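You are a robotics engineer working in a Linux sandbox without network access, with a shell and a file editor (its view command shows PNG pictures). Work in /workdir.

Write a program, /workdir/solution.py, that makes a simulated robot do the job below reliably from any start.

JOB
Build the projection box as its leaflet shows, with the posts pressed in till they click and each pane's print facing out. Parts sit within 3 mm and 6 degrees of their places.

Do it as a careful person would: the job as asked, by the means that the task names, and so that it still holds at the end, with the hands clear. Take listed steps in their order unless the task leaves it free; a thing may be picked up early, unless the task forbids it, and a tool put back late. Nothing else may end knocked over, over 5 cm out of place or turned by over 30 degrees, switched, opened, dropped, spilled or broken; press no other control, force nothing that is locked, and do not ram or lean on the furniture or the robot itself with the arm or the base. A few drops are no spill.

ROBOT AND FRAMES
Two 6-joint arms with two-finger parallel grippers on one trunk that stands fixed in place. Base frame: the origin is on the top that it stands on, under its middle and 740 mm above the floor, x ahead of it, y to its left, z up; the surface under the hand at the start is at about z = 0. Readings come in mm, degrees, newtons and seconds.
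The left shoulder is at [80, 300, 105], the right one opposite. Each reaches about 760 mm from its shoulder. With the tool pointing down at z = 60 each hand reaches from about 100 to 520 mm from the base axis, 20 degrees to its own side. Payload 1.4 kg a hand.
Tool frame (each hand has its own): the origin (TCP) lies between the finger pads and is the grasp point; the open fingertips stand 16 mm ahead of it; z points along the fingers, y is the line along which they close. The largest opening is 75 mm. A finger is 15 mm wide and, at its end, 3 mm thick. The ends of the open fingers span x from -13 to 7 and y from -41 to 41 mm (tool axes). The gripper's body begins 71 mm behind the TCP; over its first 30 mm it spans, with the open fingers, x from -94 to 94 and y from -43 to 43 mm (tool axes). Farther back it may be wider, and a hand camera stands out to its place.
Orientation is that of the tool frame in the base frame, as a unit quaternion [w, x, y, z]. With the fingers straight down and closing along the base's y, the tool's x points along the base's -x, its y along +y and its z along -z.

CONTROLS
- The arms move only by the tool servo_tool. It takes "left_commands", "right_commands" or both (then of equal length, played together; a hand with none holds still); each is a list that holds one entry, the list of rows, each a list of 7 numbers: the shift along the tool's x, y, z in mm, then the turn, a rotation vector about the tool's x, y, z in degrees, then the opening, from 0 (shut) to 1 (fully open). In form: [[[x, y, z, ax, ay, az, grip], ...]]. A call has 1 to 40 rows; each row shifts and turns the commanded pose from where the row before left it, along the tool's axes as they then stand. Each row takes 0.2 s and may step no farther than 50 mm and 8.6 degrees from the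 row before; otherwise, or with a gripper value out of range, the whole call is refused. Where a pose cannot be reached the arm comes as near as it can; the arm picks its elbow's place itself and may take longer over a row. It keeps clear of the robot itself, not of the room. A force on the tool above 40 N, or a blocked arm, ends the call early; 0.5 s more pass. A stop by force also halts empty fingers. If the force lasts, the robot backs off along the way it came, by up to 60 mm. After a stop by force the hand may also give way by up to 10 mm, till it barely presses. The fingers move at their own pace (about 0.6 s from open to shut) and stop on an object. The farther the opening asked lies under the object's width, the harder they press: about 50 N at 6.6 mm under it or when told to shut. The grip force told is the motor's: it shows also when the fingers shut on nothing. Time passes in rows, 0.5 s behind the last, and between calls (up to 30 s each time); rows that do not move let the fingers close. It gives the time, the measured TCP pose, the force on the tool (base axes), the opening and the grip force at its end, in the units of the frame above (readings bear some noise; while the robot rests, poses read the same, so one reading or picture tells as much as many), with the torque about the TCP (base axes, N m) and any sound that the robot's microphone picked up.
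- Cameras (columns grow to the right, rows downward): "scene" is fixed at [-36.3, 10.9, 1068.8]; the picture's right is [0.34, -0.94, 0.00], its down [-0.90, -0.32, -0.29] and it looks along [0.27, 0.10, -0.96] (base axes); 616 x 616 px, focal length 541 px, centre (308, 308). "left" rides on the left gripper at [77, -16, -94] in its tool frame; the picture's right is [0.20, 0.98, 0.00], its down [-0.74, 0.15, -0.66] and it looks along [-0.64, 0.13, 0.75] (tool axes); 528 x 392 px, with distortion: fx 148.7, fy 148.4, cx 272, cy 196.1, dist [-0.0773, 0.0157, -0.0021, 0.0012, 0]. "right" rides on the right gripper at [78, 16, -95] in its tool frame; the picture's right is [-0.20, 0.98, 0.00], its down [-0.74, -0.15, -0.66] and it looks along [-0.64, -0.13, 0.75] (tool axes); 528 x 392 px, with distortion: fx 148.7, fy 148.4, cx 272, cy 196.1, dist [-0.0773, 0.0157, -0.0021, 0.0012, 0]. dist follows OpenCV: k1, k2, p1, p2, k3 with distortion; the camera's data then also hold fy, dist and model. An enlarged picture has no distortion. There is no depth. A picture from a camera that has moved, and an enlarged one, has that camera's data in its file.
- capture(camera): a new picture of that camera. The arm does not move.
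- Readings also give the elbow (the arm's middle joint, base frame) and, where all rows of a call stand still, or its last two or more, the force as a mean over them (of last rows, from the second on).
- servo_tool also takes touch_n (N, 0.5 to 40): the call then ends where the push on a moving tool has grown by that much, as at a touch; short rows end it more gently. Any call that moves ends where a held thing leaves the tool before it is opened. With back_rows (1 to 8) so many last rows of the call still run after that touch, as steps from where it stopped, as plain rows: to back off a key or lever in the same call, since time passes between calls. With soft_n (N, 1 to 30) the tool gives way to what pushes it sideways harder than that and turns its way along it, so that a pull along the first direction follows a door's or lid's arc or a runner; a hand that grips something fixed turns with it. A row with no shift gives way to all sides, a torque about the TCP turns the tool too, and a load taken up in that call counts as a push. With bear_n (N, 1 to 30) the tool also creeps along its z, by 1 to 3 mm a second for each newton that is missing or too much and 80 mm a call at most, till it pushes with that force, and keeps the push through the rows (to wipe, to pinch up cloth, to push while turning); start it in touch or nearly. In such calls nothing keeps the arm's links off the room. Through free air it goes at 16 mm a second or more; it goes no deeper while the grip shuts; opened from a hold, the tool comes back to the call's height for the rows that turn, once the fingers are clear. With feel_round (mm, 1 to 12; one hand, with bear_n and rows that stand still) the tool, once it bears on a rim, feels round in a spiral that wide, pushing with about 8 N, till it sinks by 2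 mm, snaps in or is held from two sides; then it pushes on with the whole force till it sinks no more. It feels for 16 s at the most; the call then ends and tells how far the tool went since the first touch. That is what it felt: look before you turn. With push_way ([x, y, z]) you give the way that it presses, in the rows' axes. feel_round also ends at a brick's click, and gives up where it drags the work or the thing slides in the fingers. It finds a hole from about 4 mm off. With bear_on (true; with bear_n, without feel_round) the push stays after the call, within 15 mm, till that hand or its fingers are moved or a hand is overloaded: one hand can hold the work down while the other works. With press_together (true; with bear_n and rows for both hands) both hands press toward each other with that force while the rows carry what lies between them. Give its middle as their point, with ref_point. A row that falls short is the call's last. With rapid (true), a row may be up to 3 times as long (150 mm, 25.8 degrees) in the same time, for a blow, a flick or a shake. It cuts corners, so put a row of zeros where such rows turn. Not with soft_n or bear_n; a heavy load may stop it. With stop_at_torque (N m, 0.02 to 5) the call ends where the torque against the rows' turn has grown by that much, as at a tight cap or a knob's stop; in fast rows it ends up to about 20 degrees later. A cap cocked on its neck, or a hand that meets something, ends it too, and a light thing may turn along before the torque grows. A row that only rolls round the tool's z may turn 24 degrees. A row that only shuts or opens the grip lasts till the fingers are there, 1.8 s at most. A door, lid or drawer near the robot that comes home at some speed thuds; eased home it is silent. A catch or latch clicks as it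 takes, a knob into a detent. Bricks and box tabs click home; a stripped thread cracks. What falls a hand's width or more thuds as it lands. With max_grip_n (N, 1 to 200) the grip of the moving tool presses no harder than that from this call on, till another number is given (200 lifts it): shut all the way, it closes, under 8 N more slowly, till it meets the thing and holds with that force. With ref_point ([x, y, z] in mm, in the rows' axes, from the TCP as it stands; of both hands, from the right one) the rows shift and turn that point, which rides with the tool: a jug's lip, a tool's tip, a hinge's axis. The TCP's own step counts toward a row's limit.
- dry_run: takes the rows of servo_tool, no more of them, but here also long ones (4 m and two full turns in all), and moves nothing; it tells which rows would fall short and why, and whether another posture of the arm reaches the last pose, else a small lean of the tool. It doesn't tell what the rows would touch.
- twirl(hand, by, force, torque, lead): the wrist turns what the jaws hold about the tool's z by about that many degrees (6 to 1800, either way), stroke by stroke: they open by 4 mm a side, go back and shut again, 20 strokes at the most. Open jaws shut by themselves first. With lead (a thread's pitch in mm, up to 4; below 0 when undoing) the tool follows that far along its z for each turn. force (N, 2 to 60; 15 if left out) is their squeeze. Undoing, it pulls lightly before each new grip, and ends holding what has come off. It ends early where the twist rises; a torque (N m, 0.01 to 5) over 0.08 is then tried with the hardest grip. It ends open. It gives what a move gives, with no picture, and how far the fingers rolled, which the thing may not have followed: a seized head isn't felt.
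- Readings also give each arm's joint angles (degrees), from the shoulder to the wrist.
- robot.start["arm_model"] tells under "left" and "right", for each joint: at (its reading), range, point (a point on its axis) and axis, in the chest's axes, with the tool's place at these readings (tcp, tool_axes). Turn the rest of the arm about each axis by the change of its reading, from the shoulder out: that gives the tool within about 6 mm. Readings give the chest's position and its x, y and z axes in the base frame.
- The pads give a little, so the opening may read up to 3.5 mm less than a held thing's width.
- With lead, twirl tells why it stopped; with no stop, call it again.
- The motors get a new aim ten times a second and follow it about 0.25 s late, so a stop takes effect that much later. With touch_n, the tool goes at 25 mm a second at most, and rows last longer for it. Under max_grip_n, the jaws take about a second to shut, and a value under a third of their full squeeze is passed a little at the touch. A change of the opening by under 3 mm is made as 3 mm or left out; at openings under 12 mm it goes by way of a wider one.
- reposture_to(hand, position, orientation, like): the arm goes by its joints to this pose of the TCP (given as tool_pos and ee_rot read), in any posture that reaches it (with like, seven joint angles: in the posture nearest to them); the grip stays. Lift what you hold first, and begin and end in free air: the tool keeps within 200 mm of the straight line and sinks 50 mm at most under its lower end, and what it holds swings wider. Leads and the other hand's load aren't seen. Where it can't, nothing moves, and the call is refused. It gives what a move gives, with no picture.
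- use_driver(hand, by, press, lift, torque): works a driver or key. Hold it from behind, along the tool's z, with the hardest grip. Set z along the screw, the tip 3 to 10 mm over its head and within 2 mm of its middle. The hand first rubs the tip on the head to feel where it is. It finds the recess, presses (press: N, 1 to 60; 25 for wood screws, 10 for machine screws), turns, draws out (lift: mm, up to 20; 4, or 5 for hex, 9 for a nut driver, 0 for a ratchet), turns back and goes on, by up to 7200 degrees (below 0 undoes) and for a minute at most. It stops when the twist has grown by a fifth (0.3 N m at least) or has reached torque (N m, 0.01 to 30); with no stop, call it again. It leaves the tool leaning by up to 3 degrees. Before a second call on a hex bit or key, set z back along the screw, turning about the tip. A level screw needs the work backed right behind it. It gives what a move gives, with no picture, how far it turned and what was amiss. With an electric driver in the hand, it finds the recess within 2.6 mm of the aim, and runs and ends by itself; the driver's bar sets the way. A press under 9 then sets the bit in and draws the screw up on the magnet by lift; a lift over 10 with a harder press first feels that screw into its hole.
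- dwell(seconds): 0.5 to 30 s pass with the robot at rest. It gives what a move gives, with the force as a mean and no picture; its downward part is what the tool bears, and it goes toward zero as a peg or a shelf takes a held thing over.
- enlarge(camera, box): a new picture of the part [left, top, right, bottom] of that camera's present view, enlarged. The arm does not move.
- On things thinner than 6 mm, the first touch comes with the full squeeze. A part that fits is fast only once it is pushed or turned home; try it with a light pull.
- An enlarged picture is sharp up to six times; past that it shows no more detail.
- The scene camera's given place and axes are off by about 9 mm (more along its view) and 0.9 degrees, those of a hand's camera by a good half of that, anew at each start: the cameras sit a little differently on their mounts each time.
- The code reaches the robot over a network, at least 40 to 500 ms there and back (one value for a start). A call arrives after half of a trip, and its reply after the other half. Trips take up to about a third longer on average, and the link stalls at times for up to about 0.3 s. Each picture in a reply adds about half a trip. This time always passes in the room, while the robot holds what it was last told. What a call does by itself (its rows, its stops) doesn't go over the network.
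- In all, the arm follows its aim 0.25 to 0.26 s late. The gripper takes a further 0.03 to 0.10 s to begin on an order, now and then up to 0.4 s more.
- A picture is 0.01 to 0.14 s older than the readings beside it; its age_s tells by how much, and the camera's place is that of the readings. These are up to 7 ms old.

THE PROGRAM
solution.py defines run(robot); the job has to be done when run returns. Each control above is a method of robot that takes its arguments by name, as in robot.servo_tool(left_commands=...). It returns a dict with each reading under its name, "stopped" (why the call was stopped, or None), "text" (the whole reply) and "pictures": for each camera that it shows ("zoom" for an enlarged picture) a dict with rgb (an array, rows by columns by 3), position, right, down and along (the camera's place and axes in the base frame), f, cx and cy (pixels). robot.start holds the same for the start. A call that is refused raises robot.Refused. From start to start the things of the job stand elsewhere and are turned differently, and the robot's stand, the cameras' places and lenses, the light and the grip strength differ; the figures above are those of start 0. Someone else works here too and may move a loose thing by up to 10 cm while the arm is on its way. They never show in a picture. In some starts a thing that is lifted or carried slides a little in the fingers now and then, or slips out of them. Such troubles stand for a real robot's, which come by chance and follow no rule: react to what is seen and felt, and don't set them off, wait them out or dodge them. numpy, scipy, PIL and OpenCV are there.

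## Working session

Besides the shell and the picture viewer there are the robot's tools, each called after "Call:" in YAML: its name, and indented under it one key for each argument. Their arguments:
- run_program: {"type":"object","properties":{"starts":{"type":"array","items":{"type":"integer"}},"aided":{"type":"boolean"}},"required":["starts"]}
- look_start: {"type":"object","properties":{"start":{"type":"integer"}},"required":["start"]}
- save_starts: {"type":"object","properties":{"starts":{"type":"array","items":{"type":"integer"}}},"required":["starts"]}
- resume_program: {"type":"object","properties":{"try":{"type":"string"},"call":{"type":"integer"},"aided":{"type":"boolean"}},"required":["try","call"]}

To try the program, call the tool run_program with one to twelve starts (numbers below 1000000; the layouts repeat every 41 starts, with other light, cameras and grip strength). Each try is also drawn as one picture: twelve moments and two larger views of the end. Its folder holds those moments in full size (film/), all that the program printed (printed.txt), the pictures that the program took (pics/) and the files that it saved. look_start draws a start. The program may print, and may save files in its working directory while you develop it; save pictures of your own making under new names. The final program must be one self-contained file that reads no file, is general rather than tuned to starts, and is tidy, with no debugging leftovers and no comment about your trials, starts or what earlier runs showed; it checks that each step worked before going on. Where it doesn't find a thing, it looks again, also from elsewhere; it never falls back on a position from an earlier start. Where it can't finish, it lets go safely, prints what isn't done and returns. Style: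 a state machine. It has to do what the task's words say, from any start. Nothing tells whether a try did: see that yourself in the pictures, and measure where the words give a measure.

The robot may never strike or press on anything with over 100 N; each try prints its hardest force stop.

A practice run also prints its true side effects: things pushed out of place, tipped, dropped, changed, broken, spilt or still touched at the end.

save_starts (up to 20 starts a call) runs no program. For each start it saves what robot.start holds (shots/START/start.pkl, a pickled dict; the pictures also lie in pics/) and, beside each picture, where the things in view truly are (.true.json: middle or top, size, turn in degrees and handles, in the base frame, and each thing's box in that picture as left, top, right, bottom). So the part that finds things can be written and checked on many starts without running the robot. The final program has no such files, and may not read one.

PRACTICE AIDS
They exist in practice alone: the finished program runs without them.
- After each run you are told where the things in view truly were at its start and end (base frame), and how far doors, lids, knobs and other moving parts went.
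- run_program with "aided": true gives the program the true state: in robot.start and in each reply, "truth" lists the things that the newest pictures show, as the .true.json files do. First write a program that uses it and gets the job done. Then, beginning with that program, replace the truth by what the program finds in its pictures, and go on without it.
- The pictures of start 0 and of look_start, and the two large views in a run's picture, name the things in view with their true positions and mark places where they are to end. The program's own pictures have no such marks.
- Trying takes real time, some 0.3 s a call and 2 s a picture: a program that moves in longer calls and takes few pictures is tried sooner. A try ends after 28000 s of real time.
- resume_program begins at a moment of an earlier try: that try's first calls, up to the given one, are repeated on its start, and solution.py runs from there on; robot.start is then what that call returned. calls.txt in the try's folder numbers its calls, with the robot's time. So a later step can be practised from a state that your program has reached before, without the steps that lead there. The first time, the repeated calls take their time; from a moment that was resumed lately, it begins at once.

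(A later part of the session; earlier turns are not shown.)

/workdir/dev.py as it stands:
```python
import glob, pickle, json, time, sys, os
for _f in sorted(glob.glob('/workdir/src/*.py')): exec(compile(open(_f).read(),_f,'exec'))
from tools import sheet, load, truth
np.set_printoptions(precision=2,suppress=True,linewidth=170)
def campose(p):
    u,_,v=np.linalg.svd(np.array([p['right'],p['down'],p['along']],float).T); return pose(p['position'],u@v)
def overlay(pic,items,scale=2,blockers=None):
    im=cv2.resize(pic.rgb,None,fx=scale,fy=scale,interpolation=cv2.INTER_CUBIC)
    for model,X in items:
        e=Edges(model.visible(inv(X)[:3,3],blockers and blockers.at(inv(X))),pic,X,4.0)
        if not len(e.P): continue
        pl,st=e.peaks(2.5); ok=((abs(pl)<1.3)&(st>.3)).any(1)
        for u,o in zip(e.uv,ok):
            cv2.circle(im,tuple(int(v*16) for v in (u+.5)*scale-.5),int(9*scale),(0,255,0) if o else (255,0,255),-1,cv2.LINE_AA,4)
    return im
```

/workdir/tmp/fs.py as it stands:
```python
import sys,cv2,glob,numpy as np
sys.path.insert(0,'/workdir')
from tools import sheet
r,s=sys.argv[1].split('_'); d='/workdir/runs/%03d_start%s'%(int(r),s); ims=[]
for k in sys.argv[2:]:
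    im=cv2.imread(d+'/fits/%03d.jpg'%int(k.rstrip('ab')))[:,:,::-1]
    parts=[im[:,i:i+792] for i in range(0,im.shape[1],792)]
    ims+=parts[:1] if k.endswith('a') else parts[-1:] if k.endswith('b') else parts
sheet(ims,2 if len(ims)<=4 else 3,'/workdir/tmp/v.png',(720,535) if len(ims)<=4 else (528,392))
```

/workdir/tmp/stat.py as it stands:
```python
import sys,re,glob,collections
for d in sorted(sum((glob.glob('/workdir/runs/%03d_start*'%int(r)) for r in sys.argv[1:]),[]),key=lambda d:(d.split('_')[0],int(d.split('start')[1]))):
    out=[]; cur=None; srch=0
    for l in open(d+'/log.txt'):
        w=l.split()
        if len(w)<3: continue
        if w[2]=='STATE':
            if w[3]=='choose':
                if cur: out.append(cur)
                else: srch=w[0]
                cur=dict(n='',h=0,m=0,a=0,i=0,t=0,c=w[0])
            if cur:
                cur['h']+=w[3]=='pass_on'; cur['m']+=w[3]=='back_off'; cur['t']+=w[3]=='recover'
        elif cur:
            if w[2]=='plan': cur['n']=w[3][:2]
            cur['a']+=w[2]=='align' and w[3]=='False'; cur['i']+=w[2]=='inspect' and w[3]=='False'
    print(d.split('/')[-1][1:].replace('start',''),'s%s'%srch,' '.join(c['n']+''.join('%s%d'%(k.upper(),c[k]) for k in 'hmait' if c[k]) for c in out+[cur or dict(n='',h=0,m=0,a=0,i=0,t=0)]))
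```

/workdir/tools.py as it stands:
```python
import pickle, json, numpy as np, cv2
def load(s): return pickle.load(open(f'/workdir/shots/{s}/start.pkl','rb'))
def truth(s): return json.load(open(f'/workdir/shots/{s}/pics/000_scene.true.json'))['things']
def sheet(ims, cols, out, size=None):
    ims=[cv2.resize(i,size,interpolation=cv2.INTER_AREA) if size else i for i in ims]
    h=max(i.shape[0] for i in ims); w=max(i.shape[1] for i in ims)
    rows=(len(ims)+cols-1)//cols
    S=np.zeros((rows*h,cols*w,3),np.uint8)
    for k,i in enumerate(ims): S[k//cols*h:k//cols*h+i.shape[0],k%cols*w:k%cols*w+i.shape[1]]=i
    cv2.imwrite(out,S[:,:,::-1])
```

```bash
cd /workdir; cat tmp/t5.py tmp/ck.py; ls runs/044_start15/ck | tail -20; python tmp/fs.py 44_15 48 55 42 54
```

```text
from ck import *
job=ck(sys.argv[1],sys.argv[2]); cell=job.cell; th=job.parts_for(job.seat)[0]; shape=th.shape; T=th.T
print(apply(T,shape.middle).round(),T[:3,2].round(2),cell.calibration.places[-1], 'in base', apply(inv(cell.calibration.base())@T,shape.middle).round())
P=Planner(cell,th,2.0)
for arm in cell.arms:
    c=P.pick_costs(arm); print(arm.name,np.flatnonzero(np.isfinite(c)),c[np.isfinite(c)].round(1))
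    tools=[raised(T,h)@shape.grasps for h in (0,th.lift)]+[T@shape.grasps@backed((shape.ways+STAND_OFF)*f) for f in (.5,1)]
    q=arm.readings(np.stack(tools,1)); r=room(q).min(1); rows=[]
    for k in np.flatnonzero(r>0):
        raw=hand_spheres(arm.side,shape.widths[k]+P.spare); out=[]; worst=99
        hand=placed(raw,np.stack(tools,1)[k]); L=link_spheres(arm.side,q[k])
        for name,b in [(t.name,t.shape.solid.at(U)) for t,U in cell.standing([th])]+[('stand',cell.stand),('fence',cell.fence())]:
            d=(b.distance(hand[...,:3])-hand[...,3]).min(0)
            if d.min()<3: out.append('%s %d %s'%(name,d.min(),raw[d.argmin()].round().astype(int))); worst=min(worst,d.min())
        low=(hand[...,2]-hand[...,3]).min(0); own=own_gap(L,hand).min()
        worst=min(worst,own,low[:TIPS].min(),low[TIPS:].min()-CLUTTER)
        rows.append((worst,k,'w%d pitch %d room %d own %d tips %d body %d'%(shape.widths[k],np.arccos(-tools[0][k,2,2])/DEG,r[k],own,low[:TIPS].min(),low[TIPS:].min()),out))
    for row in sorted(rows,reverse=True)[:6]: print('  ',round(row[0]),*row[1:])
import sys; sys.path[:0]=['/workdir','/workdir/tmp']
from dev import *
class Upk(pickle.Unpickler):
    def persistent_load(s,i): return None
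def ck(run,name):
    return Upk(open('/workdir/runs/%03d_start%s/ck/%s.pkl'%(int(run.split('_')[0]),run.split('_')[1],name),'rb')).load()[0]
101_search.pkl
107_pick.pkl
119_carry.pkl
123_recover.pkl
124_search.pkl
129_choose.pkl
129_survey.pkl
138_recover.pkl
140_choose.pkl
140_search.pkl
140_survey.pkl
149_recover.pkl
150_choose.pkl
150_search.pkl
150_survey.pkl
52_recover.pkl
53_search.pkl
55_calibrate.pkl
8_calibrate.pkl
8_search.pkl
```

View /workdir/tmp/v.png

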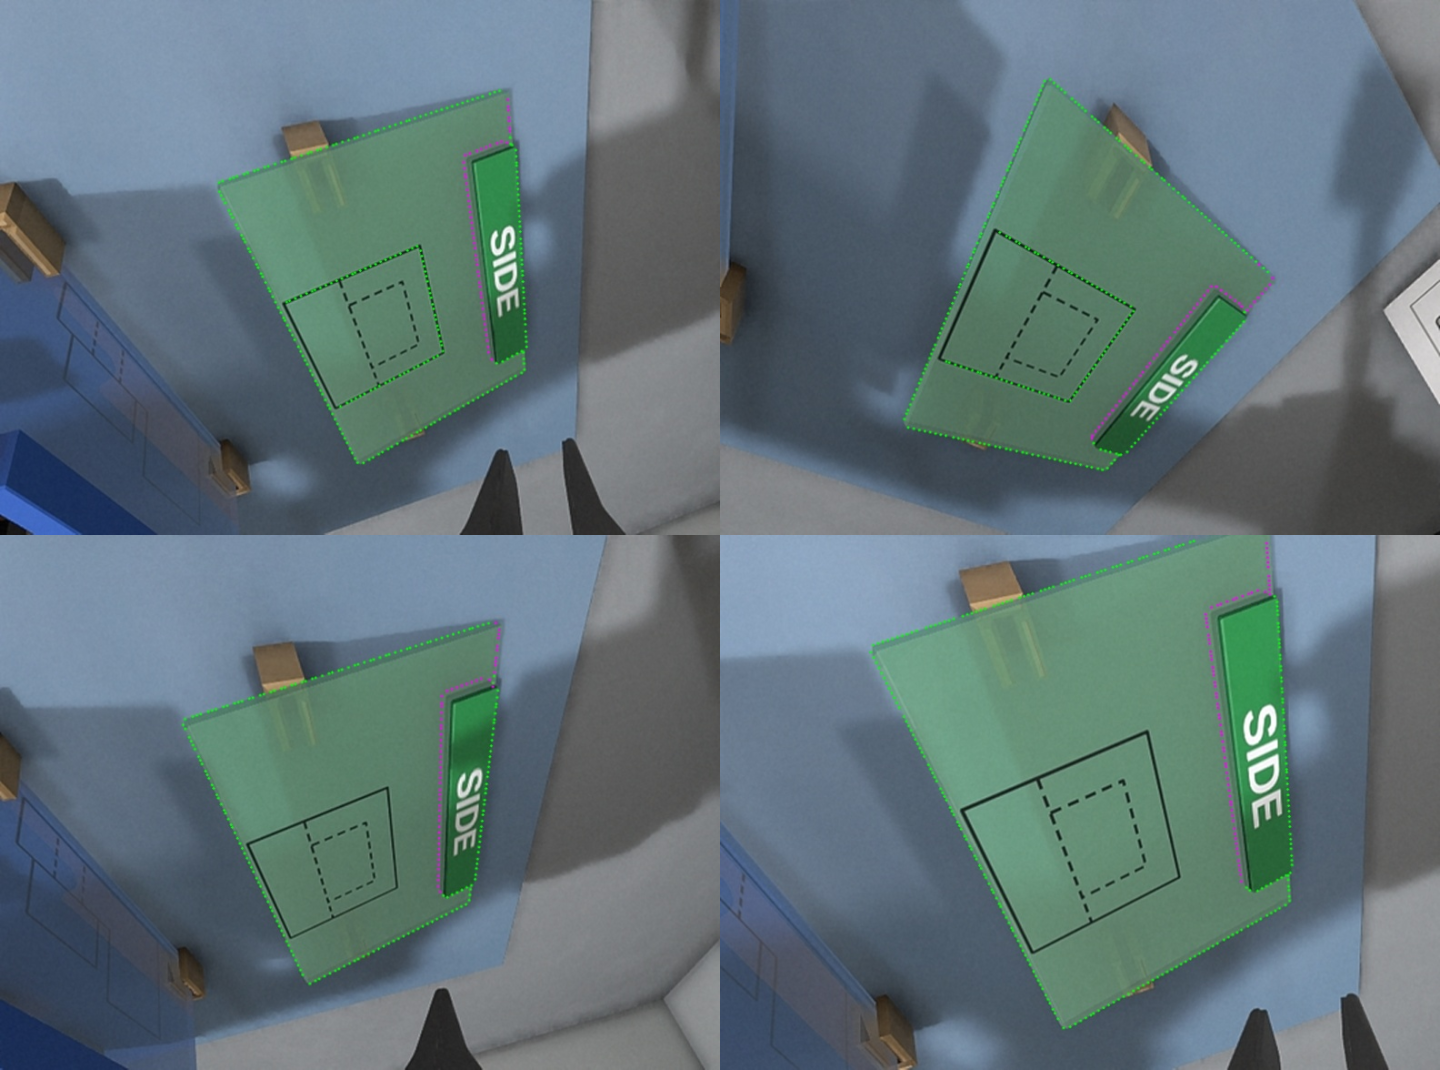

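```bash
cd /workdir/tmp; python t5.py 44_15 150_survey
```

```text
[ 421. -267.   26.] [ 0.96 -0.04 -0.28] [230.39  63.78 -30.5 ] in base [ 332. -189.   26.]
left [] []
   -22 158 w3 pitch 73 room 22 own 83 tips 17 body 12 ['blue pane -22 [-12 -26 -83  22]', 'post -13 [  55  -12 -118   14]', 'post -15 [ -44    0 -138   35]', 'post -14 [ -44    0 -138   35]']
   -27 169 w3 pitch 76 room 46 own 106 tips 16 body 8 ['blue pane -20 [-45  26 -83  22]', 'post -27 [ -44    0 -138   35]', 'post -17 [ -44    0 -138   35]']
   -30 146 w3 pitch 76 room 6 own 94 tips 12 body -2 ['blue pane 2 [-12  26 -83  22]', 'post -12 [  55  -12 -118   14]', 'post -17 [  87  -18 -107   23]']
   -31 147 w3 pitch 76 room 48 own 100 tips 16 body 7 ['blue pane -21 [-45   0 -83  22]', 'post -31 [ -44    0 -138   35]', 'post -13 [-78 -26 -83  22]']
   -33 160 w3 pitch 76 room 45 own 98 tips 3 body -4 ['blue pane -29 [ -44    0 -138   35]', 'post -14 [ -44    0 -138   35]']
   -33 168 w3 pitch 73 room 8 own 77 tips 4 body 0 ['blue pane -33 [ -44    0 -138   35]', 'post -9 [  55  -12 -118   14]', 'post -14 [ -44    0 -138   35]', 'post -15 [ -44    0 -138   35]']
right [] []
   -28 179 w3 pitch 75 room 13 own 40 tips 13 body 0 ['post -9 [  87   18 -107   23]', 'post -19 [  55   12 -118   14]']
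   -30 188 w3 pitch 75 room 0 own -12 tips 4 body -1 ['blue pane -14 [-78 -26 -83  22]', 'post -7 [ -44    0 -110   35]']
   -30 146 w3 pitch 76 room 11 own 82 tips 12 body -2 ['blue pane 2 [-12  26 -83  22]', 'post -12 [  55   12 -118   14]', 'post -18 [  87   18 -107   23]']
   -37 167 w3 pitch 73 room 3 own 0 tips 4 body 0 ['blue pane -23 [ -44    0 -138   35]', 'post -36 [ -44    0 -138   35]', 'post -12 [   0    0 -124   14]', 'post -9 [  55   12 -118   14]']
   -37 157 w3 pitch 73 room 2 own -1 tips 16 body 11 ['blue pane -22 [-12  26 -83  22]', 'post -37 [ -44    0 -138   35]', 'post -16 [   0    0 -124   14]', 'post -11 [  55   12 -118   14]']
   -40 189 w3 pitch 75 room 19 own 61 tips 1 body -12 ['blue pane -23 [  87   18 -107   23]', 'post -16 [  87   18 -107   23]']
```

```bash
cd /workdir; echo '{"dump":1,"setbacks":6}' > tmp/cfg.json; df -h /workdir | tail -1; du -sh runs
```

```text
/dev/vda        252G   30G   52G  37% /
28G	runs
```

Call:
run_program:
  starts: [4,5,6,8,10,15,16,19,20,21,23]
  aided: true

```text
start 4: the program ran to its end; ended at 1858 s after 729 calls; force stops 0; side effects: none; picture: runs/045_start4/film.png
truly, at the start (base frame, mm): projection base middle [203.0, 38.0, 15.0], turned 147.0 degrees; orange step block middle [181.0, 324.0, 35.0], turned -29.0 degrees; orange round boss middle [230.0, 161.0, 14.0], turned -93.0 degrees; blue pane middle [308.0, -259.0, 57.0], turned -89.0 degrees; green pane middle [393.0, -258.0, 57.0], turned -89.0 degrees; yellow pane middle [305.0, 495.0, 19.0], turned 114.0 degrees; grooved post middle [218.0, -181.0, 70.0], turned -89.0 degrees; grooved post middle [219.0, -241.0, 70.0], turned -89.0 degrees; grooved post middle [221.0, -301.0, 70.0], turned -89.0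 degrees; grooved post middle [222.0, -361.0, 70.0], turned -89.0 degrees; parts board middle [335.0, -269.0, 14.0], turned -89.0 degrees; parts board middle [330.0, 375.0, 13.0], turned -85.0 degrees; projection box leaflet middle [624.0, 72.0, 133.0], turned -88.0 degrees
truly, at the end (base frame, mm): projection base middle [203.0, 38.0, 15.0], turned 147.0 degrees; orange step block middle [203.0, 38.0, 45.0], turned 147.0 degrees; orange round boss middle [216.0, 29.0, 42.0], turned -99.0 degrees; blue pane middle [238.0, 92.0, 67.0], turned 147.0 degrees; green pane middle [149.0, 73.0, 67.0], turned -123.0 degrees; yellow pane middle [203.0, 38.0, 129.0], turned 147.0 degrees; grooved post middle [113.0, 19.0, 68.0], turned 57.0 degrees; grooved post middle [184.0, 127.0, 68.0], turned -33.0 degrees; grooved post middle [222.0, -52.0, 68.0], turned -123.0 degrees; grooved post middle [293.0, 56.0, 68.0], turned -33.0 degrees; parts board middle [330.0, 375.0, 13.0], turned -85.0 degrees; parts board middle [335.0, -266.0, 14.0], turned -89.0 degrees
126 Setback in the state 'pick': stopped in row 13 (left hand): the held thing left the tool; the commanded pose is now the measured one
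725 The projection box is built.

start 5: the program ran to its end; ended at 2077 s after 729 calls; force stops 0; side effects: none; picture: runs/045_start5/film.png
truly, at the start (base frame, mm): projection base middle [331.0, 51.0, 15.0], turned -166.0 degrees; orange step block middle [273.0, 279.0, 35.0], turned -62.0 degrees; orange round boss middle [308.0, 464.0, 20.0], turned -119.0 degrees; blue pane middle [319.0, -298.0, 57.0], turned -91.0 degrees; green pane middle [403.0, -300.0, 57.0], turned -91.0 degrees; yellow pane middle [466.0, 335.0, 21.0], turned 83.0 degrees; grooved post middle [232.0, -217.0, 70.0], turned -91.0 degrees; grooved post middle [231.0, -277.0, 70.0], turned -91.0 degrees; grooved post middle [230.0, -337.0, 70.0], turned -91.0 degrees; grooved post middle [229.0, -397.0, 70.0], turned -91.0 degrees; parts board middle [345.0, -309.0, 14.0], turned -91.0 degrees; parts board middle [320.0, 322.0, 13.0], turned -89.0 degrees; projection box leaflet middle [626.0, 10.0, 133.0], turned -90.0 degrees
truly, at the end (base frame, mm): projection base middle [331.0, 51.0, 15.0], turned -166.0 degrees; orange step block middle [331.0, 52.0, 45.0], turned -164.0 degrees; orange round boss middle [347.0, 56.0, 42.0], turned -42.0 degrees; blue pane middle [315.0, 114.0, 67.0], turned -166.0 degrees; green pane middle [269.0, 35.0, 67.0], turned -76.0 degrees; yellow pane middle [331.0, 51.0, 129.0], turned -166.0 degrees; grooved post middle [410.0, 4.0, 68.0], turned -76.0 degrees; grooved post middle [378.0, 130.0, 68.0], turned -76.0 degrees; grooved post middle [252.0, 98.0, 68.0], turned 14.0 degrees; grooved post middle [284.0, -28.0, 68.0], turned -76.0 degrees; parts board middle [320.0, 322.0, 13.0], turned -89.0 degrees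; parts board middle [345.0, -307.0, 14.0], turned -91.0 degrees
108 Setback in the state 'pick': the block is not where it was
725 The projection box is built.

start 6: the program ran to its end; ended at 1648 s after 668 calls; force stops 0; side effects: none; picture: runs/045_start6/film.png
truly, at the start (base frame, mm): projection base middle [210.0, 67.0, 15.0], turned 153.0 degrees; orange step block middle [189.0, 286.0, 34.0], turned 128.0 degrees; orange round boss middle [303.0, 330.0, 28.0], turned -179.0 degrees; blue pane middle [330.0, -245.0, 57.0], turned -90.0 degrees; green pane middle [415.0, -245.0, 57.0], turned -90.0 degrees; yellow pane middle [450.0, 419.0, 26.0], turned 135.0 degrees; grooved post middle [241.0, -165.0, 70.0], turned -90.0 degrees; grooved post middle [241.0, -225.0, 70.0], turned -90.0 degrees; grooved post middle [241.0, -285.0, 70.0], turned -90.0 degrees; grooved post middle [241.0, -345.0, 70.0], turned -90.0 degrees; parts board middle [356.0, -255.0, 14.0], turned -90.0 degrees; parts board middle [356.0, 375.0, 13.0], turned -90.0 degrees; projection box leaflet middle [626.0, 60.0, 133.0], turned -90.0 degrees
truly, at the end (base frame, mm): projection base middle [210.0, 67.0, 15.0], turned 153.0 degrees; orange step block middle [210.0, 67.0, 45.0], turned 153.0 degrees; orange round boss middle [225.0, 59.0, 42.0], turned -150.0 degrees; blue pane middle [240.0, 124.0, 67.0], turned 153.0 degrees; green pane middle [152.0, 96.0, 67.0], turned -117.0 degrees; yellow pane middle [210.0, 66.0, 129.0], turned 153.0 degrees; grooved post middle [123.0, 38.0, 68.0], turned -117.0 degrees; grooved post middle [182.0, 154.0, 68.0], turned -27.0 degrees; grooved post middle [239.0, -21.0, 68.0], turned -117.0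 degrees; grooved post middle [298.0, 95.0, 68.0], turned -117.0 degrees; parts board middle [356.0, 375.0, 13.0], turned -90.0 degrees; parts board middle [356.0, -254.0, 14.0], turned -90.0 degrees
299 Setback in the state 'pick': a pose was not reached
664 The projection box is built.

start 8: the program ran to its end; ended at 1557 s after 635 calls; force stops 0; side effects: none; picture: runs/045_start8/film.png
truly, at the start (base frame, mm): projection base middle [231.0, 91.0, 15.0], turned -73.0 degrees; orange step block middle [224.0, 322.0, 35.0], turned -160.0 degrees; orange round boss middle [194.0, 511.0, 28.0], turned 144.0 degrees; blue pane middle [298.0, -181.0, 57.0], turned -91.0 degrees; green pane middle [383.0, -182.0, 57.0], turned -91.0 degrees; yellow pane middle [478.0, 436.0, 22.0], turned -8.0 degrees; grooved post middle [210.0, -99.0, 70.0], turned -91.0 degrees; grooved post middle [209.0, -159.0, 70.0], turned -91.0 degrees; grooved post middle [208.0, -219.0, 70.0], turned -91.0 degrees; grooved post middle [208.0, -279.0, 70.0], turned -91.0 degrees; parts board middle [324.0, -191.0, 14.0], turned -91.0 degrees; parts board middle [343.0, 412.0, 13.0], turned -92.0 degrees; projection box leaflet middle [626.0, 118.0, 133.0], turned -91.0 degrees
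truly, at the end (base frame, mm): projection base middle [231.0, 91.0, 15.0], turned -73.0 degrees; orange step block middle [230.0, 91.0, 45.0], turned -73.0 degrees; orange round boss middle [226.0, 107.0, 42.0], turned 71.0 degrees; blue pane middle [168.0, 72.0, 67.0], turned -73.0 degrees; green pane middle [249.0, 29.0, 67.0], turned 17.0 degrees; yellow pane middle [231.0, 92.0, 129.0], turned -73.0 degrees; grooved post middle [274.0, 172.0, 68.0], turned -74.0 degrees; grooved post middle [150.0, 135.0, 68.0], turned 17.0 degrees; grooved post middle [312.0, 47.0, 68.0], turned 16.0 degrees; grooved post middle [187.0, 10.0, 68.0], turned -163.0 degrees; parts board middle [343.0, 412.0, 13.0], turned -92.0 degrees; parts board middle [324.0, -190.0, 14.0], turned -91.0 degrees
631 The projection box is built.

start 10: the program ran to its end; ended at 1741 s after 711 calls; force stops 0; side effects: none; picture: runs/045_start10/film.png
truly, at the start (base frame, mm): projection base middle [375.0, 155.0, 15.0], turned -21.0 degrees; orange step block middle [437.0, 356.0, 35.0], turned 173.0 degrees; orange round boss middle [199.0, 438.0, 28.0], turned -35.0 degrees; blue pane middle [305.0, -172.0, 57.0], turned -86.0 degrees; green pane middle [390.0, -166.0, 57.0], turned -86.0 degrees; yellow pane middle [387.0, 545.0, 24.0], turned -10.0 degrees; grooved post middle [211.0, -99.0, 70.0], turned -86.0 degrees; grooved post middle [216.0, -159.0, 70.0], turned -86.0 degrees; grooved post middle [220.0, -218.0, 70.0], turned -86.0 degrees; grooved post middle [224.0, -278.0, 70.0], turned -86.0 degrees; parts board middle [311.0, 476.0, 13.0], turned -87.0 degrees; parts board middle [332.0, -181.0, 14.0], turned -86.0 degrees
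truly, at the end (base frame, mm): projection base middle [375.0, 155.0, 15.0], turned -21.0 degrees; orange step block middle [375.0, 156.0, 45.0], turned -21.0 degrees; orange round boss middle [361.0, 162.0, 42.0], turned -151.0 degrees; blue pane middle [352.0, 94.0, 67.0], turned -21.0 degrees; green pane middle [436.0, 133.0, 67.0], turned 69.0 degrees; yellow pane middle [375.0, 155.0, 129.0], turned -20.0 degrees; grooved post middle [413.0, 72.0, 68.0], turned -21.0 degrees; grooved post middle [459.0, 193.0, 68.0], turned -21.0 degrees; grooved post middle [337.0, 239.0, 68.0], turned -111.0 degrees; grooved post middle [291.0, 117.0, 68.0], turned -110.0 degrees; parts board middle [311.0, 476.0, 13.0], turned -87.0 degrees; parts board middle [322.0, -158.0, 14.0], turned -74.0 degrees
135 Setback in the state 'search': the post cannot be found
201 Setback in the state 'pick': a pose was not reached
553 Setback in the state 'pass_on': a pose is out of reach
707 The projection box is built.

start 15: the program ran to its end; ended at 1878 s after 718 calls; force stops 0; side effects: none; picture: runs/045_start15/film.png
truly, at the start (base frame, mm): projection base middle [231.0, 62.0, 15.0], turned -29.0 degrees; orange step block middle [192.0, 298.0, 35.0], turned -104.0 degrees; orange round boss middle [199.0, 452.0, 28.0], turned -101.0 degrees; blue pane middle [322.0, -268.0, 57.0], turned -90.0 degrees; green pane middle [406.0, -268.0, 57.0], turned -90.0 degrees; yellow pane middle [397.0, 416.0, 27.0], turned -10.0 degrees; grooved post middle [234.0, -188.0, 70.0], turned -90.0 degrees; grooved post middle [234.0, -248.0, 70.0], turned -90.0 degrees; grooved post middle [234.0, -308.0, 70.0], turned -90.0 degrees; grooved post middle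 [234.0, -368.0, 70.0], turned -90.0 degrees; parts board middle [349.0, -278.0, 14.0], turned -90.0 degrees; parts board middle [307.0, 374.0, 13.0], turned -82.0 degrees; projection box leaflet middle [629.0, 23.0, 133.0], turned -91.0 degrees
truly, at the end (base frame, mm): projection base middle [231.0, 62.0, 15.0], turned -29.0 degrees; orange step block middle [231.0, 62.0, 45.0], turned -29.0 degrees; orange round boss middle [217.0, 70.0, 42.0], turned 134.0 degrees; blue pane middle [199.0, 5.0, 67.0], turned -29.0 degrees; green pane middle [288.0, 30.0, 67.0], turned 61.0 degrees; yellow pane middle [231.0, 62.0, 129.0], turned -29.0 degrees; grooved post middle [206.0, 150.0, 68.0], turned -29.0 degrees; grooved post middle [143.0, 37.0, 68.0], turned 61.0 degrees; grooved post middle [257.0, -27.0, 68.0], turned -29.0 degrees; grooved post middle [320.0, 87.0, 68.0], turned -29.0 degrees; parts board middle [348.0, -278.0, 14.0], turned -90.0 degrees; parts board middle [307.0, 374.0, 13.0], turned -82.0 degrees
714 The projection box is built.

start 16: the program ran to its end; ended at 1822 s after 627 calls; force stops 0; side effects: none; picture: runs/045_start16/film.png
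truly, at the start (base frame, mm): projection base middle [242.0, 126.0, 15.0], turned 172.0 degrees; orange step block middle [178.0, 521.0, 33.0], turned 20.0 degrees; orange round boss middle [475.0, 350.0, 28.0], turned -119.0 degrees; blue pane middle [305.0, -162.0, 57.0], turned -89.0 degrees; green pane middle [390.0, -160.0, 57.0], turned -89.0 degrees; yellow pane middle [396.0, 496.0, 27.0], turned -170.0 degrees; grooved post middle [215.0, -84.0, 70.0], turned -89.0 degrees; grooved post middle [216.0, -144.0, 70.0], turned -89.0 degrees; grooved post middle [218.0, -204.0, 70.0], turned -89.0 degrees; grooved post middle [219.0, -264.0, 70.0], turned -89.0 degrees; parts board middle [332.0, -171.0, 14.0], turned -89.0 degrees; parts board middle [356.0, 475.0, 13.0], turned -90.0 degrees; projection box leaflet middle [626.0, 160.0, 133.0], turned -90.0 degrees
truly, at the end (base frame, mm): projection base middle [242.0, 126.0, 15.0], turned 172.0 degrees; orange step block middle [241.0, 126.0, 45.0], turned 172.0 degrees; orange round boss middle [257.0, 124.0, 42.0], turned -138.0 degrees; blue pane middle [251.0, 190.0, 67.0], turned 172.0 degrees; green pane middle [177.0, 135.0, 67.0], turned -98.0 degrees; yellow pane middle [242.0, 126.0, 129.0], turned 172.0 degrees; grooved post middle [296.0, 52.0, 68.0], turned -9.0 degrees; grooved post middle [187.0, 199.0, 68.0], turned -98.0 degrees; grooved post middle [315.0, 180.0, 68.0], turned -98.0 degrees; grooved post middle [168.0, 71.0, 68.0], turned -8.0 degrees; parts board middle [331.0, -183.0, 14.0], turned -104.0 degrees; parts board middle [356.0, 475.0, 13.0], turned -90.0 degrees
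528 Setback in the state 'locate': the green pane is not where it was
623 The projection box is built.

start 19: the program ran to its end; ended at 1831 s after 678 calls; force stops 0; side effects: none; picture: runs/045_start19/film.png
truly, at the start (base frame, mm): projection base middle [267.0, 146.0, 15.0], turned 174.0 degrees; orange step block middle [186.0, 411.0, 35.0], turned -62.0 degrees; orange round boss middle [493.0, 445.0, 28.0], turned -178.0 degrees; blue pane middle [313.0, -138.0, 57.0], turned -90.0 degrees; green pane middle [398.0, -138.0, 57.0], turned -90.0 degrees; yellow pane middle [358.0, 390.0, 22.0], turned -94.0 degrees; grooved post middle [224.0, -59.0, 70.0], turned -90.0 degrees; grooved post middle [224.0, -119.0, 70.0], turned -90.0 degrees; grooved post middle [224.0, -179.0, 70.0], turned -90.0 degrees; grooved post middle [225.0, -239.0, 70.0], turned -90.0 degrees; parts board middle [339.0, -148.0, 14.0], turned -90.0 degrees; parts board middle [343.0, 487.0, 13.0], turned -86.0 degrees; projection box leaflet middle [631.0, 177.0, 133.0], turned -90.0 degrees
truly, at the end (base frame, mm): projection base middle [350.0, 153.0, 15.0], turned 173.0 degrees; orange step block middle [350.0, 153.0, 45.0], turned 173.0 degrees; orange round boss middle [365.0, 151.0, 42.0], turned 134.0 degrees; blue pane middle [358.0, 217.0, 67.0], turned 173.0 degrees; green pane middle [285.0, 162.0, 67.0], turned -97.0 degrees; yellow pane middle [349.0, 154.0, 129.0], turned 173.0 degrees; grooved post middle [406.0, 81.0, 68.0], turned -8.0 degrees; grooved post middle [277.0, 97.0, 68.0], turned -8.0 degrees; grooved post middle [423.0, 209.0, 68.0], turned -7.0 degrees; grooved post middle [294.0, 226.0, 68.0], turned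 -7.0 degrees; parts board middle [343.0, 487.0, 13.0], turned -86.0 degrees; parts board middle [339.0, -148.0, 14.0], turned -90.0 degrees
119 Setback in the state 'calibrate': the base is not where it was
674 The projection box is built.

start 20: the program ran to its end; ended at 1793 s after 733 calls; force stops 0; side effects: none; picture: runs/045_start20/film.png
truly, at the start (base frame, mm): projection base middle [222.0, 129.0, 15.0], turned 85.0 degrees; orange step block middle [177.0, 611.0, 32.0], turned -93.0 degrees; orange round boss middle [319.0, 372.0, 28.0], turned 75.0 degrees; blue pane middle [287.0, -143.0, 57.0], turned -88.0 degrees; green pane middle [371.0, -141.0, 57.0], turned -88.0 degrees; yellow pane middle [474.0, 522.0, 24.0], turned 12.0 degrees; grooved post middle [196.0, -66.0, 70.0], turned -88.0 degrees; grooved post middle [197.0, -126.0, 70.0], turned -88.0 degrees; grooved post middle [199.0, -186.0, 70.0], turned -88.0 degrees; grooved post middle [201.0, -246.0, 70.0], turned -88.0 degrees; parts board middle [313.0, -152.0, 14.0], turned -88.0 degrees; parts board middle [351.0, 494.0, 13.0], turned -92.0 degrees; projection box leaflet middle [611.0, 54.0, 133.0], turned -87.0 degrees
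truly, at the end (base frame, mm): projection base middle [222.0, 129.0, 15.0], turned 85.0 degrees; orange step block middle [222.0, 129.0, 45.0], turned 85.0 degrees; orange round boss middle [220.0, 114.0, 42.0], turned 38.0 degrees; blue pane middle [287.0, 124.0, 67.0], turned 85.0 degrees; green pane middle [227.0, 194.0, 67.0], turned 175.0 degrees; yellow pane middle [223.0, 130.0, 129.0], turned 85.0 degrees; grooved post middle [163.0, 199.0, 68.0], turned -95.0 degrees; grooved post middle [282.0, 59.0, 68.0], turned -5.0 degrees; grooved post middle [152.0, 70.0, 68.0], turned -94.0 degrees; grooved post middle [293.0, 189.0, 68.0], turned 85.0 degrees; parts board middle [351.0, 494.0, 13.0], turned -92.0 degrees; parts board middle [303.0, -153.0, 14.0], turned -100.0 degrees
357 Setback in the state 'present': stopped in row 7 (left hand): the held thing left the tool; the commanded pose is now the measured one
729 The projection box is built.

start 21: the program ran to its end; ended at 1679 s after 665 calls; force stops 0; side effects: none; picture: runs/045_start21/film.png
truly, at the start (base frame, mm): projection base middle [385.0, 129.0, 15.0], turned 91.0 degrees; orange step block middle [201.0, 503.0, 35.0], turned 134.0 degrees; orange round boss middle [255.0, 338.0, 20.0], turned 115.0 degrees; blue pane middle [289.0, -154.0, 57.0], turned -92.0 degrees; green pane middle [374.0, -157.0, 57.0], turned -92.0 degrees; yellow pane middle [478.0, 533.0, 22.0], turned -167.0 degrees; grooved post middle [203.0, -71.0, 70.0], turned -92.0 degrees; grooved post middle [201.0, -131.0, 70.0], turned -92.0 degrees; grooved post middle [199.0, -191.0, 70.0], turned -92.0 degrees; grooved post middle [197.0, -251.0, 70.0], turned -92.0 degrees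; parts board middle [315.0, -165.0, 14.0], turned -92.0 degrees; parts board middle [339.0, 515.0, 13.0], turned -86.0 degrees; projection box leaflet middle [624.0, 141.0, 133.0], turned -89.0 degrees
truly, at the end (base frame, mm): projection base middle [385.0, 129.0, 15.0], turned 91.0 degrees; orange step block middle [385.0, 129.0, 45.0], turned 90.0 degrees; orange round boss middle [385.0, 113.0, 42.0], turned 62.0 degrees; blue pane middle [450.0, 130.0, 67.0], turned 91.0 degrees; green pane middle [384.0, 193.0, 67.0], turned -179.0 degrees; yellow pane middle [384.0, 129.0, 129.0], turned 91.0 degrees; grooved post middle [451.0, 65.0, 68.0], turned 0.0 degrees; grooved post middle [321.0, 63.0, 68.0], turned 0.0 degrees; grooved post middle [449.0, 195.0, 68.0], turned 0.0 degrees; grooved post middle [319.0, 193.0, 68.0], turned -89.0 degrees; parts board middle [315.0, -164.0, 14.0], turned -92.0 degrees; parts board middle [339.0, 515.0, 13.0], turned -86.0 degrees
661 The projection box is built.

start 23: the program ran to its end; ended at 1437 s after 565 calls; force stops 0; side effects: none; picture: runs/045_start23/film.png
truly, at the start (base frame, mm): projection base middle [329.0, 167.0, 15.0], turned 135.0 degrees; orange step block middle [182.0, 540.0, 33.0], turned -101.0 degrees; orange round boss middle [349.0, 366.0, 28.0], turned -59.0 degrees; blue pane middle [321.0, -170.0, 57.0], turned -89.0 degrees; green pane middle [406.0, -169.0, 57.0], turned -89.0 degrees; yellow pane middle [436.0, 518.0, 25.0], turned 33.0 degrees; grooved post middle [231.0, -91.0, 70.0], turned -89.0 degrees; grooved post middle [232.0, -151.0, 70.0], turned -89.0 degrees; grooved post middle [233.0, -211.0, 70.0], turned -89.0 degrees;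 grooved post middle [233.0, -271.0, 70.0], turned -89.0 degrees; parts board middle [347.0, -179.0, 14.0], turned -89.0 degrees; parts board middle [356.0, 459.0, 13.0], turned -90.0 degrees; projection box leaflet middle [626.0, 160.0, 133.0], turned -90.0 degrees
truly, at the end (base frame, mm): projection base middle [329.0, 167.0, 15.0], turned 135.0 degrees; orange step block middle [329.0, 168.0, 45.0], turned 136.0 degrees; orange round boss middle [341.0, 157.0, 42.0], turned -133.0 degrees; blue pane middle [375.0, 213.0, 67.0], turned 135.0 degrees; green pane middle [283.0, 214.0, 67.0], turned -135.0 degrees; yellow pane middle [329.0, 167.0, 129.0], turned 135.0 degrees; grooved post middle [421.0, 166.0, 68.0], turned -45.0 degrees; grooved post middle [237.0, 168.0, 68.0], turned -135.0 degrees; grooved post middle [329.0, 259.0, 68.0], turned -46.0 degrees; grooved post middle [328.0, 75.0, 68.0], turned -45.0 degrees; parts board middle [347.0, -179.0, 14.0], turned -89.0 degrees; parts board middle [356.0, 459.0, 13.0], turned -90.0 degrees
561 The projection box is built.
```

```bash
cd /workdir; python tmp/stat.py 45; grep -n "SHIFT\|TROUBLE\| text " runs/045_start*/log.txt | cut -c6-200; du -sh runs/* | sort -h | tail -3
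```

```text
45_4 s114 blT1 blM1 boH2 po po poM1 poH2 grA1 blH2 to 
45_5 s102 blT1 bl bo po po po poH2 blH2A1 grH1 toH2 
45_6 s142 bl bo po poT1 po po poH2 gr blH2 to 
45_8 s120 bl bo po poA1 po poH2 grH2 bl to 
45_10 s144 bl boT1 bo po po poH2 poH2 grH3T1 bl to 
45_15 s194 blH2 bo po po po po blA1 grH2 to 
45_16 s83 bl bo poM1 po po poH2A1 blH2 grT1 gr to 
45_19 s169 bl bo poH2 po po po gr blH2 to 
45_20 s89 bl bo po po po poT1 poH1 grH2A1 blH2 toH2 
45_21 s104 bl bo po po po po blH2A1 grH2 to 
45_23 s94 bl bo po po po po gr blH2 toH2 
045_start10/log.txt:118:135  284.5 TROUBLE search:81 < step:30 Trouble
045_start10/log.txt:179:185  397.6 SHIFT orange step block [ -62. -200.   10.] 166 tilt 0
045_start10/log.txt:198:200  438.8    text ["left hand out of reach, approached as far as the arm can: row 2 (row 2: the arm would meet the robot's body; short by 4.0 mm and 0.0 degrees)"]
045_start10/log.txt:200:201  439.6 TROUBLE drive:130 < follow:156 < glide:180 < grip:74 < pick:140 < step:30 Trouble
045_start10/log.txt:253:240  518.3 SHIFT orange round boss [ 162. -276.   14.] -116 tilt 0
045_start10/log.txt:313:284  612.1    text ['heard: snap']
045_start10/log.txt:377:334  733.0    text ['heard: snap']
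045_start10/log.txt:396:356  779.9 SHIFT blue pane [-8. 27.  9.] 7 tilt 4
045_start10/log.txt:397:356  779.9 SHIFT green pane [-10.  38.   5.] 7 tilt 4
045_start10/log.txt:398:356  779.9 SHIFT parts board [-12.  31.   8.] 7 tilt 3
045_start10/log.txt:402:362  792.8 SHIFT blue pane [ -3. -12.  -9.] 5 tilt 2
045_start10/log.txt:403:362  792.8 SHIFT green pane [-4. -6. -5.] 5 tilt 3
045_start10/log.txt:404:362  792.8 SHIFT parts board [ 2. -9. -8.] 5 tilt 0
045_start10/log.txt:475:436  970.5    text ['heard: snap']
045_start10/log.txt:554:514 1168.3    text ['heard: snap']
045_start10/log.txt:587:553 1252.8 TROUBLE travel:151 < approach:62 < hand_over:125 < pass_on:153 < step:30 Trouble
045_start10/log.txt:648:604 1393.9 SHIFT green pane [ 60. 267.  10.] 143 tilt 0
045_start10/log.txt:713:657 1551.8 SHIFT blue pane [ 58. 251.  10.] 53 tilt 0
045_start10/log.txt:773:704 1702.2 SHIFT yellow pane [ -12. -390.  105.] -10 tilt 0
045_start15/log.txt:268:276  686.8 SHIFT orange step block [  40. -236.   10.] 75 tilt 0
045_start15/log.txt:326:321  786.3 SHIFT orange round boss [  18. -382.   14.] -125 tilt 0
045_start15/log.txt:387:367  895.0    text ['heard: snap']
045_start15/log.txt:442:407 1008.0    text ['heard: snap']
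045_start15/log.txt:494:446 1123.9    text ['heard: snap']
045_start15/log.txt:549:492 1247.9    text ['heard: snap']
045_start15/log.txt:652:580 1466.2 SHIFT blue pane [-123.  273.   10.] 61 tilt 0
045_start15/log.txt:729:660 1689.7 SHIFT green pane [-118.  298.   10.] 151 tilt 0
045_start15/log.txt:791:711 1842.9 SHIFT yellow pane [-166. -354.  102.] -19 tilt 0
045_start16/log.txt:116:118  325.3 SHIFT orange step block [  64. -395.   12.] 152 tilt 0
045_start16/log.txt:175:161  425.5 SHIFT orange round boss [-218. -226.   14.] -19 tilt 0
045_start16/log.txt:270:226  597.7    text ['heard: snap']
045_start16/log.txt:320:266  703.7    text ['heard: snap']
045_start16/log.txt:343:293  768.4 SHIFT blue pane [ 4. -6.  0.] -15 tilt 0
045_start16/log.txt:344:293  768.4 SHIFT green pane [ -1. -28.   0.] -15 tilt 3
045_start16/log.txt:345:293  768.4 SHIFT parts board [ -1. -13.   0.] -15 tilt 0
045_start16/log.txt:390:333  883.4    text ['heard: snap']
045_start16/log.txt:485:431 1161.5    text ['heard: snap']
045_start16/log.txt:568:515 1423.8 SHIFT blue pane [-58. 358.  10.] -84 tilt 0
045_start16/log.txt:586:528 1455.9 TROUBLE locate:54 < locate:129 < step:30 Lost
045_start16/log.txt:643:572 1611.3 SHIFT green pane [-212.  323.   10.] 6 tilt 0
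045_start16/log.txt:704:620 1782.8 SHIFT yellow pane [-154. -370.  102.] -18 tilt 0
045_start19/log.txt:92: 90  246.2 SHIFT projection base [83.  7.  0.] -1 tilt 0
045_start19/log.txt:104:119  321.7 TROUBLE calibrate:90 < step:30 Lost
045_start19/log.txt:177:210  527.5 SHIFT orange step block [ 164. -258.   10.] -125 tilt 0
045_start19/log.txt:236:256  624.6 SHIFT orange round boss [-128. -294.   14.] -48 tilt 0
045_start19/log.txt:318:338  834.9    text ['heard: snap']
045_start19/log.txt:374:381  949.1    text ['heard: snap']
045_start19/log.txt:430:428 1081.5    text ['heard: snap']
045_start19/log.txt:496:485 1235.0    text ['heard: snap']
045_start19/log.txt:557:535 1372.6 SHIFT green pane [-113.  300.   10.] -7 tilt 0
045_start19/log.txt:637:619 1620.3 SHIFT blue pane [ 45. 356.  10.] -97 tilt 0
045_start19/log.txt:701:671 1790.3 SHIFT yellow pane [  -9. -236.  107.] -93 tilt 0
045_start20/log.txt:139:129  280.1 SHIFT orange step block [  45. -481.   13.] 178 tilt 0
045_start20/log.txt:204:178  379.4 SHIFT orange round boss [ -99. -258.   14.] -37 tilt 0
045_start20/log.txt:269:228  488.4    text ['heard: snap']
045_start20/log.txt:297:256  551.7 SHIFT blue pane [-11.   4.   0.] -12 tilt 4
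045_start20/log.txt:298:256  551.7 SHIFT green pane [-11. -13.   0.] -12 tilt 4
045_start20/log.txt:299:256  551.7 SHIFT parts board [-12.  -2.   0.] -12 tilt 0
045_start20/log.txt:345:294  639.5    text ['heard: snap']
045_start20/log.txt:398:336  753.8    text ['heard: snap']
045_start20/log.txt:420:356  800.2    text ['stopped in row 7 (left hand): the held thing left the tool; the commanded pose is now the measured one']
045_start20/log.txt:422:357  801.0 TROUBLE drive:130 < follow:156 < swing:172 < go:144 < travel:153 < arrive:40 < new:48 < present:161 < step:30 Trouble
045_start20/log.txt:425:359  803.1 SHIFT blue pane [ 5. -1.  0.] 0 tilt 4
045_start20/log.txt:517:440 1000.8    text ['heard: snap']
045_start20/log.txt:622:550 1269.7 SHIFT green pane [-133.  348.   10.] -85 tilt 0
045_start20/log.txt:704:635 1509.4 SHIFT blue pane [  6. 264.  10.] -175 tilt 0
045_start20/log.txt:794:726 1755.1 SHIFT yellow pane [-251. -392.  105.] 73 tilt 0
045_start21/log.txt:166:149  322.4 SHIFT orange step block [ 184. -374.   10.] -43 tilt 0
045_start21/log.txt:222:190  405.4 SHIFT orange round boss [ 130. -225.   22.] -53 tilt 0
045_start21/log.txt:287:238  507.8    text ['heard: snap']
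045_start21/log.txt:345:284  611.0    text ['heard: snap']
045_start21/log.txt:402:332  726.7    text ['heard: snap']
045_start21/log.txt:467:394  878.5    text ['heard: snap']
045_start21/log.txt:591:513 1202.3 SHIFT blue pane [161. 284.  10.] -177 tilt 0
045_start21/log.txt:676:607 1469.1 SHIFT green pane [ 10. 350.  10.] -87 tilt 0
045_start21/log.txt:738:658 1634.8 SHIFT yellow pane [ -94. -404.  107.] -102 tilt 0
045_start23/log.txt:150:137  305.9 SHIFT orange step block [ 147. -373.   12.] -124 tilt 0
045_start23/log.txt:207:178  382.8 SHIFT orange round boss [  -8. -209.   14.] -74 tilt 0
045_start23/log.txt:265:220  472.9    text ['heard: snap']
045_start23/log.txt:321:263  575.1    text ['heard: snap']
045_start23/log.txt:375:307  686.0    text ['heard: snap']
045_start23/log.txt:421:344  785.0    text ['heard: snap']
045_start23/log.txt:490:401  931.1 SHIFT green pane [-123.  383.   10.] -46 tilt 0
045_start23/log.txt:571:484 1187.3 SHIFT blue pane [ 54. 383.  10.] -136 tilt 0
045_start23/log.txt:646:558 1401.8 SHIFT yellow pane [-107. -351.  104.] 102 tilt 0
045_start4/log.txt:122:125  333.4    text ['stopped in row 13 (left hand): the held thing left the tool; the commanded pose is now the measured one']
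045_start4/log.txt:124:126  334.2 TROUBLE drive:130 < follow:156 < glide:180 < lift:96 < pick:141 < step:30 Trouble
045_start4/log.txt:201:183  442.9 SHIFT orange step block [  22. -285.   10.] 176 tilt 0
045_start4/log.txt:278:258  619.4 SHIFT orange round boss [ -14. -132.   28.] -6 tilt 0
045_start4/log.txt:345:311  734.0    text ['heard: snap']
045_start4/log.txt:395:351  830.8    text ['heard: snap']
045_start4/log.txt:492:427 1013.9    text ['heard: snap']
045_start4/log.txt:570:512 1236.5    text ['heard: snap']
045_start4/log.txt:669:593 1447.1 SHIFT green pane [-244.  331.   10.] -34 tilt 0
045_start4/log.txt:687:613 1506.5 SHIFT parts board [0. 3. 0.] 0 tilt 0
045_start4/log.txt:746:669 1672.6 SHIFT blue pane [-70. 351.  10.] -124 tilt 0
045_start4/log.txt:813:724 1830.9 SHIFT yellow pane [-102. -457.  110.] 33 tilt 0
045_start5/log.txt:123:108  324.6 SHIFT orange step block [-30.  60.   0.] 1 tilt 0
045_start5/log.txt:126:108  324.6 TROUBLE sight:227 < new:48 < approach:63 < pick:137 < step:30 Lost
045_start5/log.txt:187:154  423.1 SHIFT orange step block [  88. -288.   10.] -105 tilt 0
045_start5/log.txt:244:196  524.8 SHIFT orange step block [0. 1. 0.] 2 tilt 0
045_start5/log.txt:245:196  524.8 SHIFT orange round boss [  39. -408.   22.] 77 tilt 0
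045_start5/log.txt:309:245  640.2    text ['heard: snap']
045_start5/log.txt:374:302  786.9    text ['heard: snap']
045_start5/log.txt:427:343  907.8    text ['heard: snap']
045_start5/log.txt:505:428 1158.4    text ['heard: snap']
045_start5/log.txt:659:572 1573.6 SHIFT blue pane [ -4. 412.  10.] -75 tilt 0
045_start5/log.txt:726:638 1773.2 SHIFT green pane [-134.  335.   10.] 15 tilt 0
045_start5/log.txt:806:722 2035.0 SHIFT yellow pane [-135. -284.  108.] 111 tilt 0
045_start6/log.txt:194:186  437.5 SHIFT orange step block [  22. -220.   11.] 25 tilt 0
045_start6/log.txt:253:230  528.1 SHIFT orange round boss [ -78. -271.   14.] 29 tilt 0
045_start6/log.txt:323:283  632.4    text ['heard: snap']
045_start6/log.txt:339:298  668.5    text ["right hand out of reach, approached as far as the arm can: row 5 (row 5: the arm would meet the robot's body; short by 4.0 mm and 0.0 degrees)"]
045_start6/log.txt:341:299  669.3 TROUBLE drive:130 < follow:156 < glide:180 < grip:74 < pick:140 < step:30 Trouble
045_start6/log.txt:389:335  759.3    text ['heard: snap']
045_start6/log.txt:443:379  871.6    text ['heard: snap']
045_start6/log.txt:514:458 1069.1    text ['heard: snap']
045_start6/log.txt:572:512 1212.0 SHIFT green pane [-263.  341.   10.] -27 tilt 0
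045_start6/log.txt:657:603 1449.5 SHIFT blue pane [-90. 369.  10.] -117 tilt 0
045_start6/log.txt:729:661 1610.1 SHIFT yellow pane [-240. -353.  103.] 18 tilt 0
045_start8/log.txt:176:166  326.4 SHIFT orange step block [   7. -231.   10.] 86 tilt 0
045_start8/log.txt:232:206  423.6 SHIFT orange round boss [  32. -404.   14.] -73 tilt 0
045_start8/log.txt:292:248  524.1    text ['heard: snap']
045_start8/log.txt:389:323  681.4    text ['heard: snap']
045_start8/log.txt:439:363  792.9    text ['heard: snap']
045_start8/log.txt:505:437  985.2    text ['heard: snap']
045_start8/log.txt:589:533 1219.2 SHIFT green pane [-134.  211.   10.] 108 tilt 0
045_start8/log.txt:644:575 1353.3 SHIFT blue pane [-130.  253.   10.] 18 tilt 0
045_start8/log.txt:708:628 1518.0 SHIFT yellow pane [-247. -344.  107.] -65 tilt 0
967M	runs/038_start10
1.1G	runs/041_start17
1.5G	runs/041_start30
```

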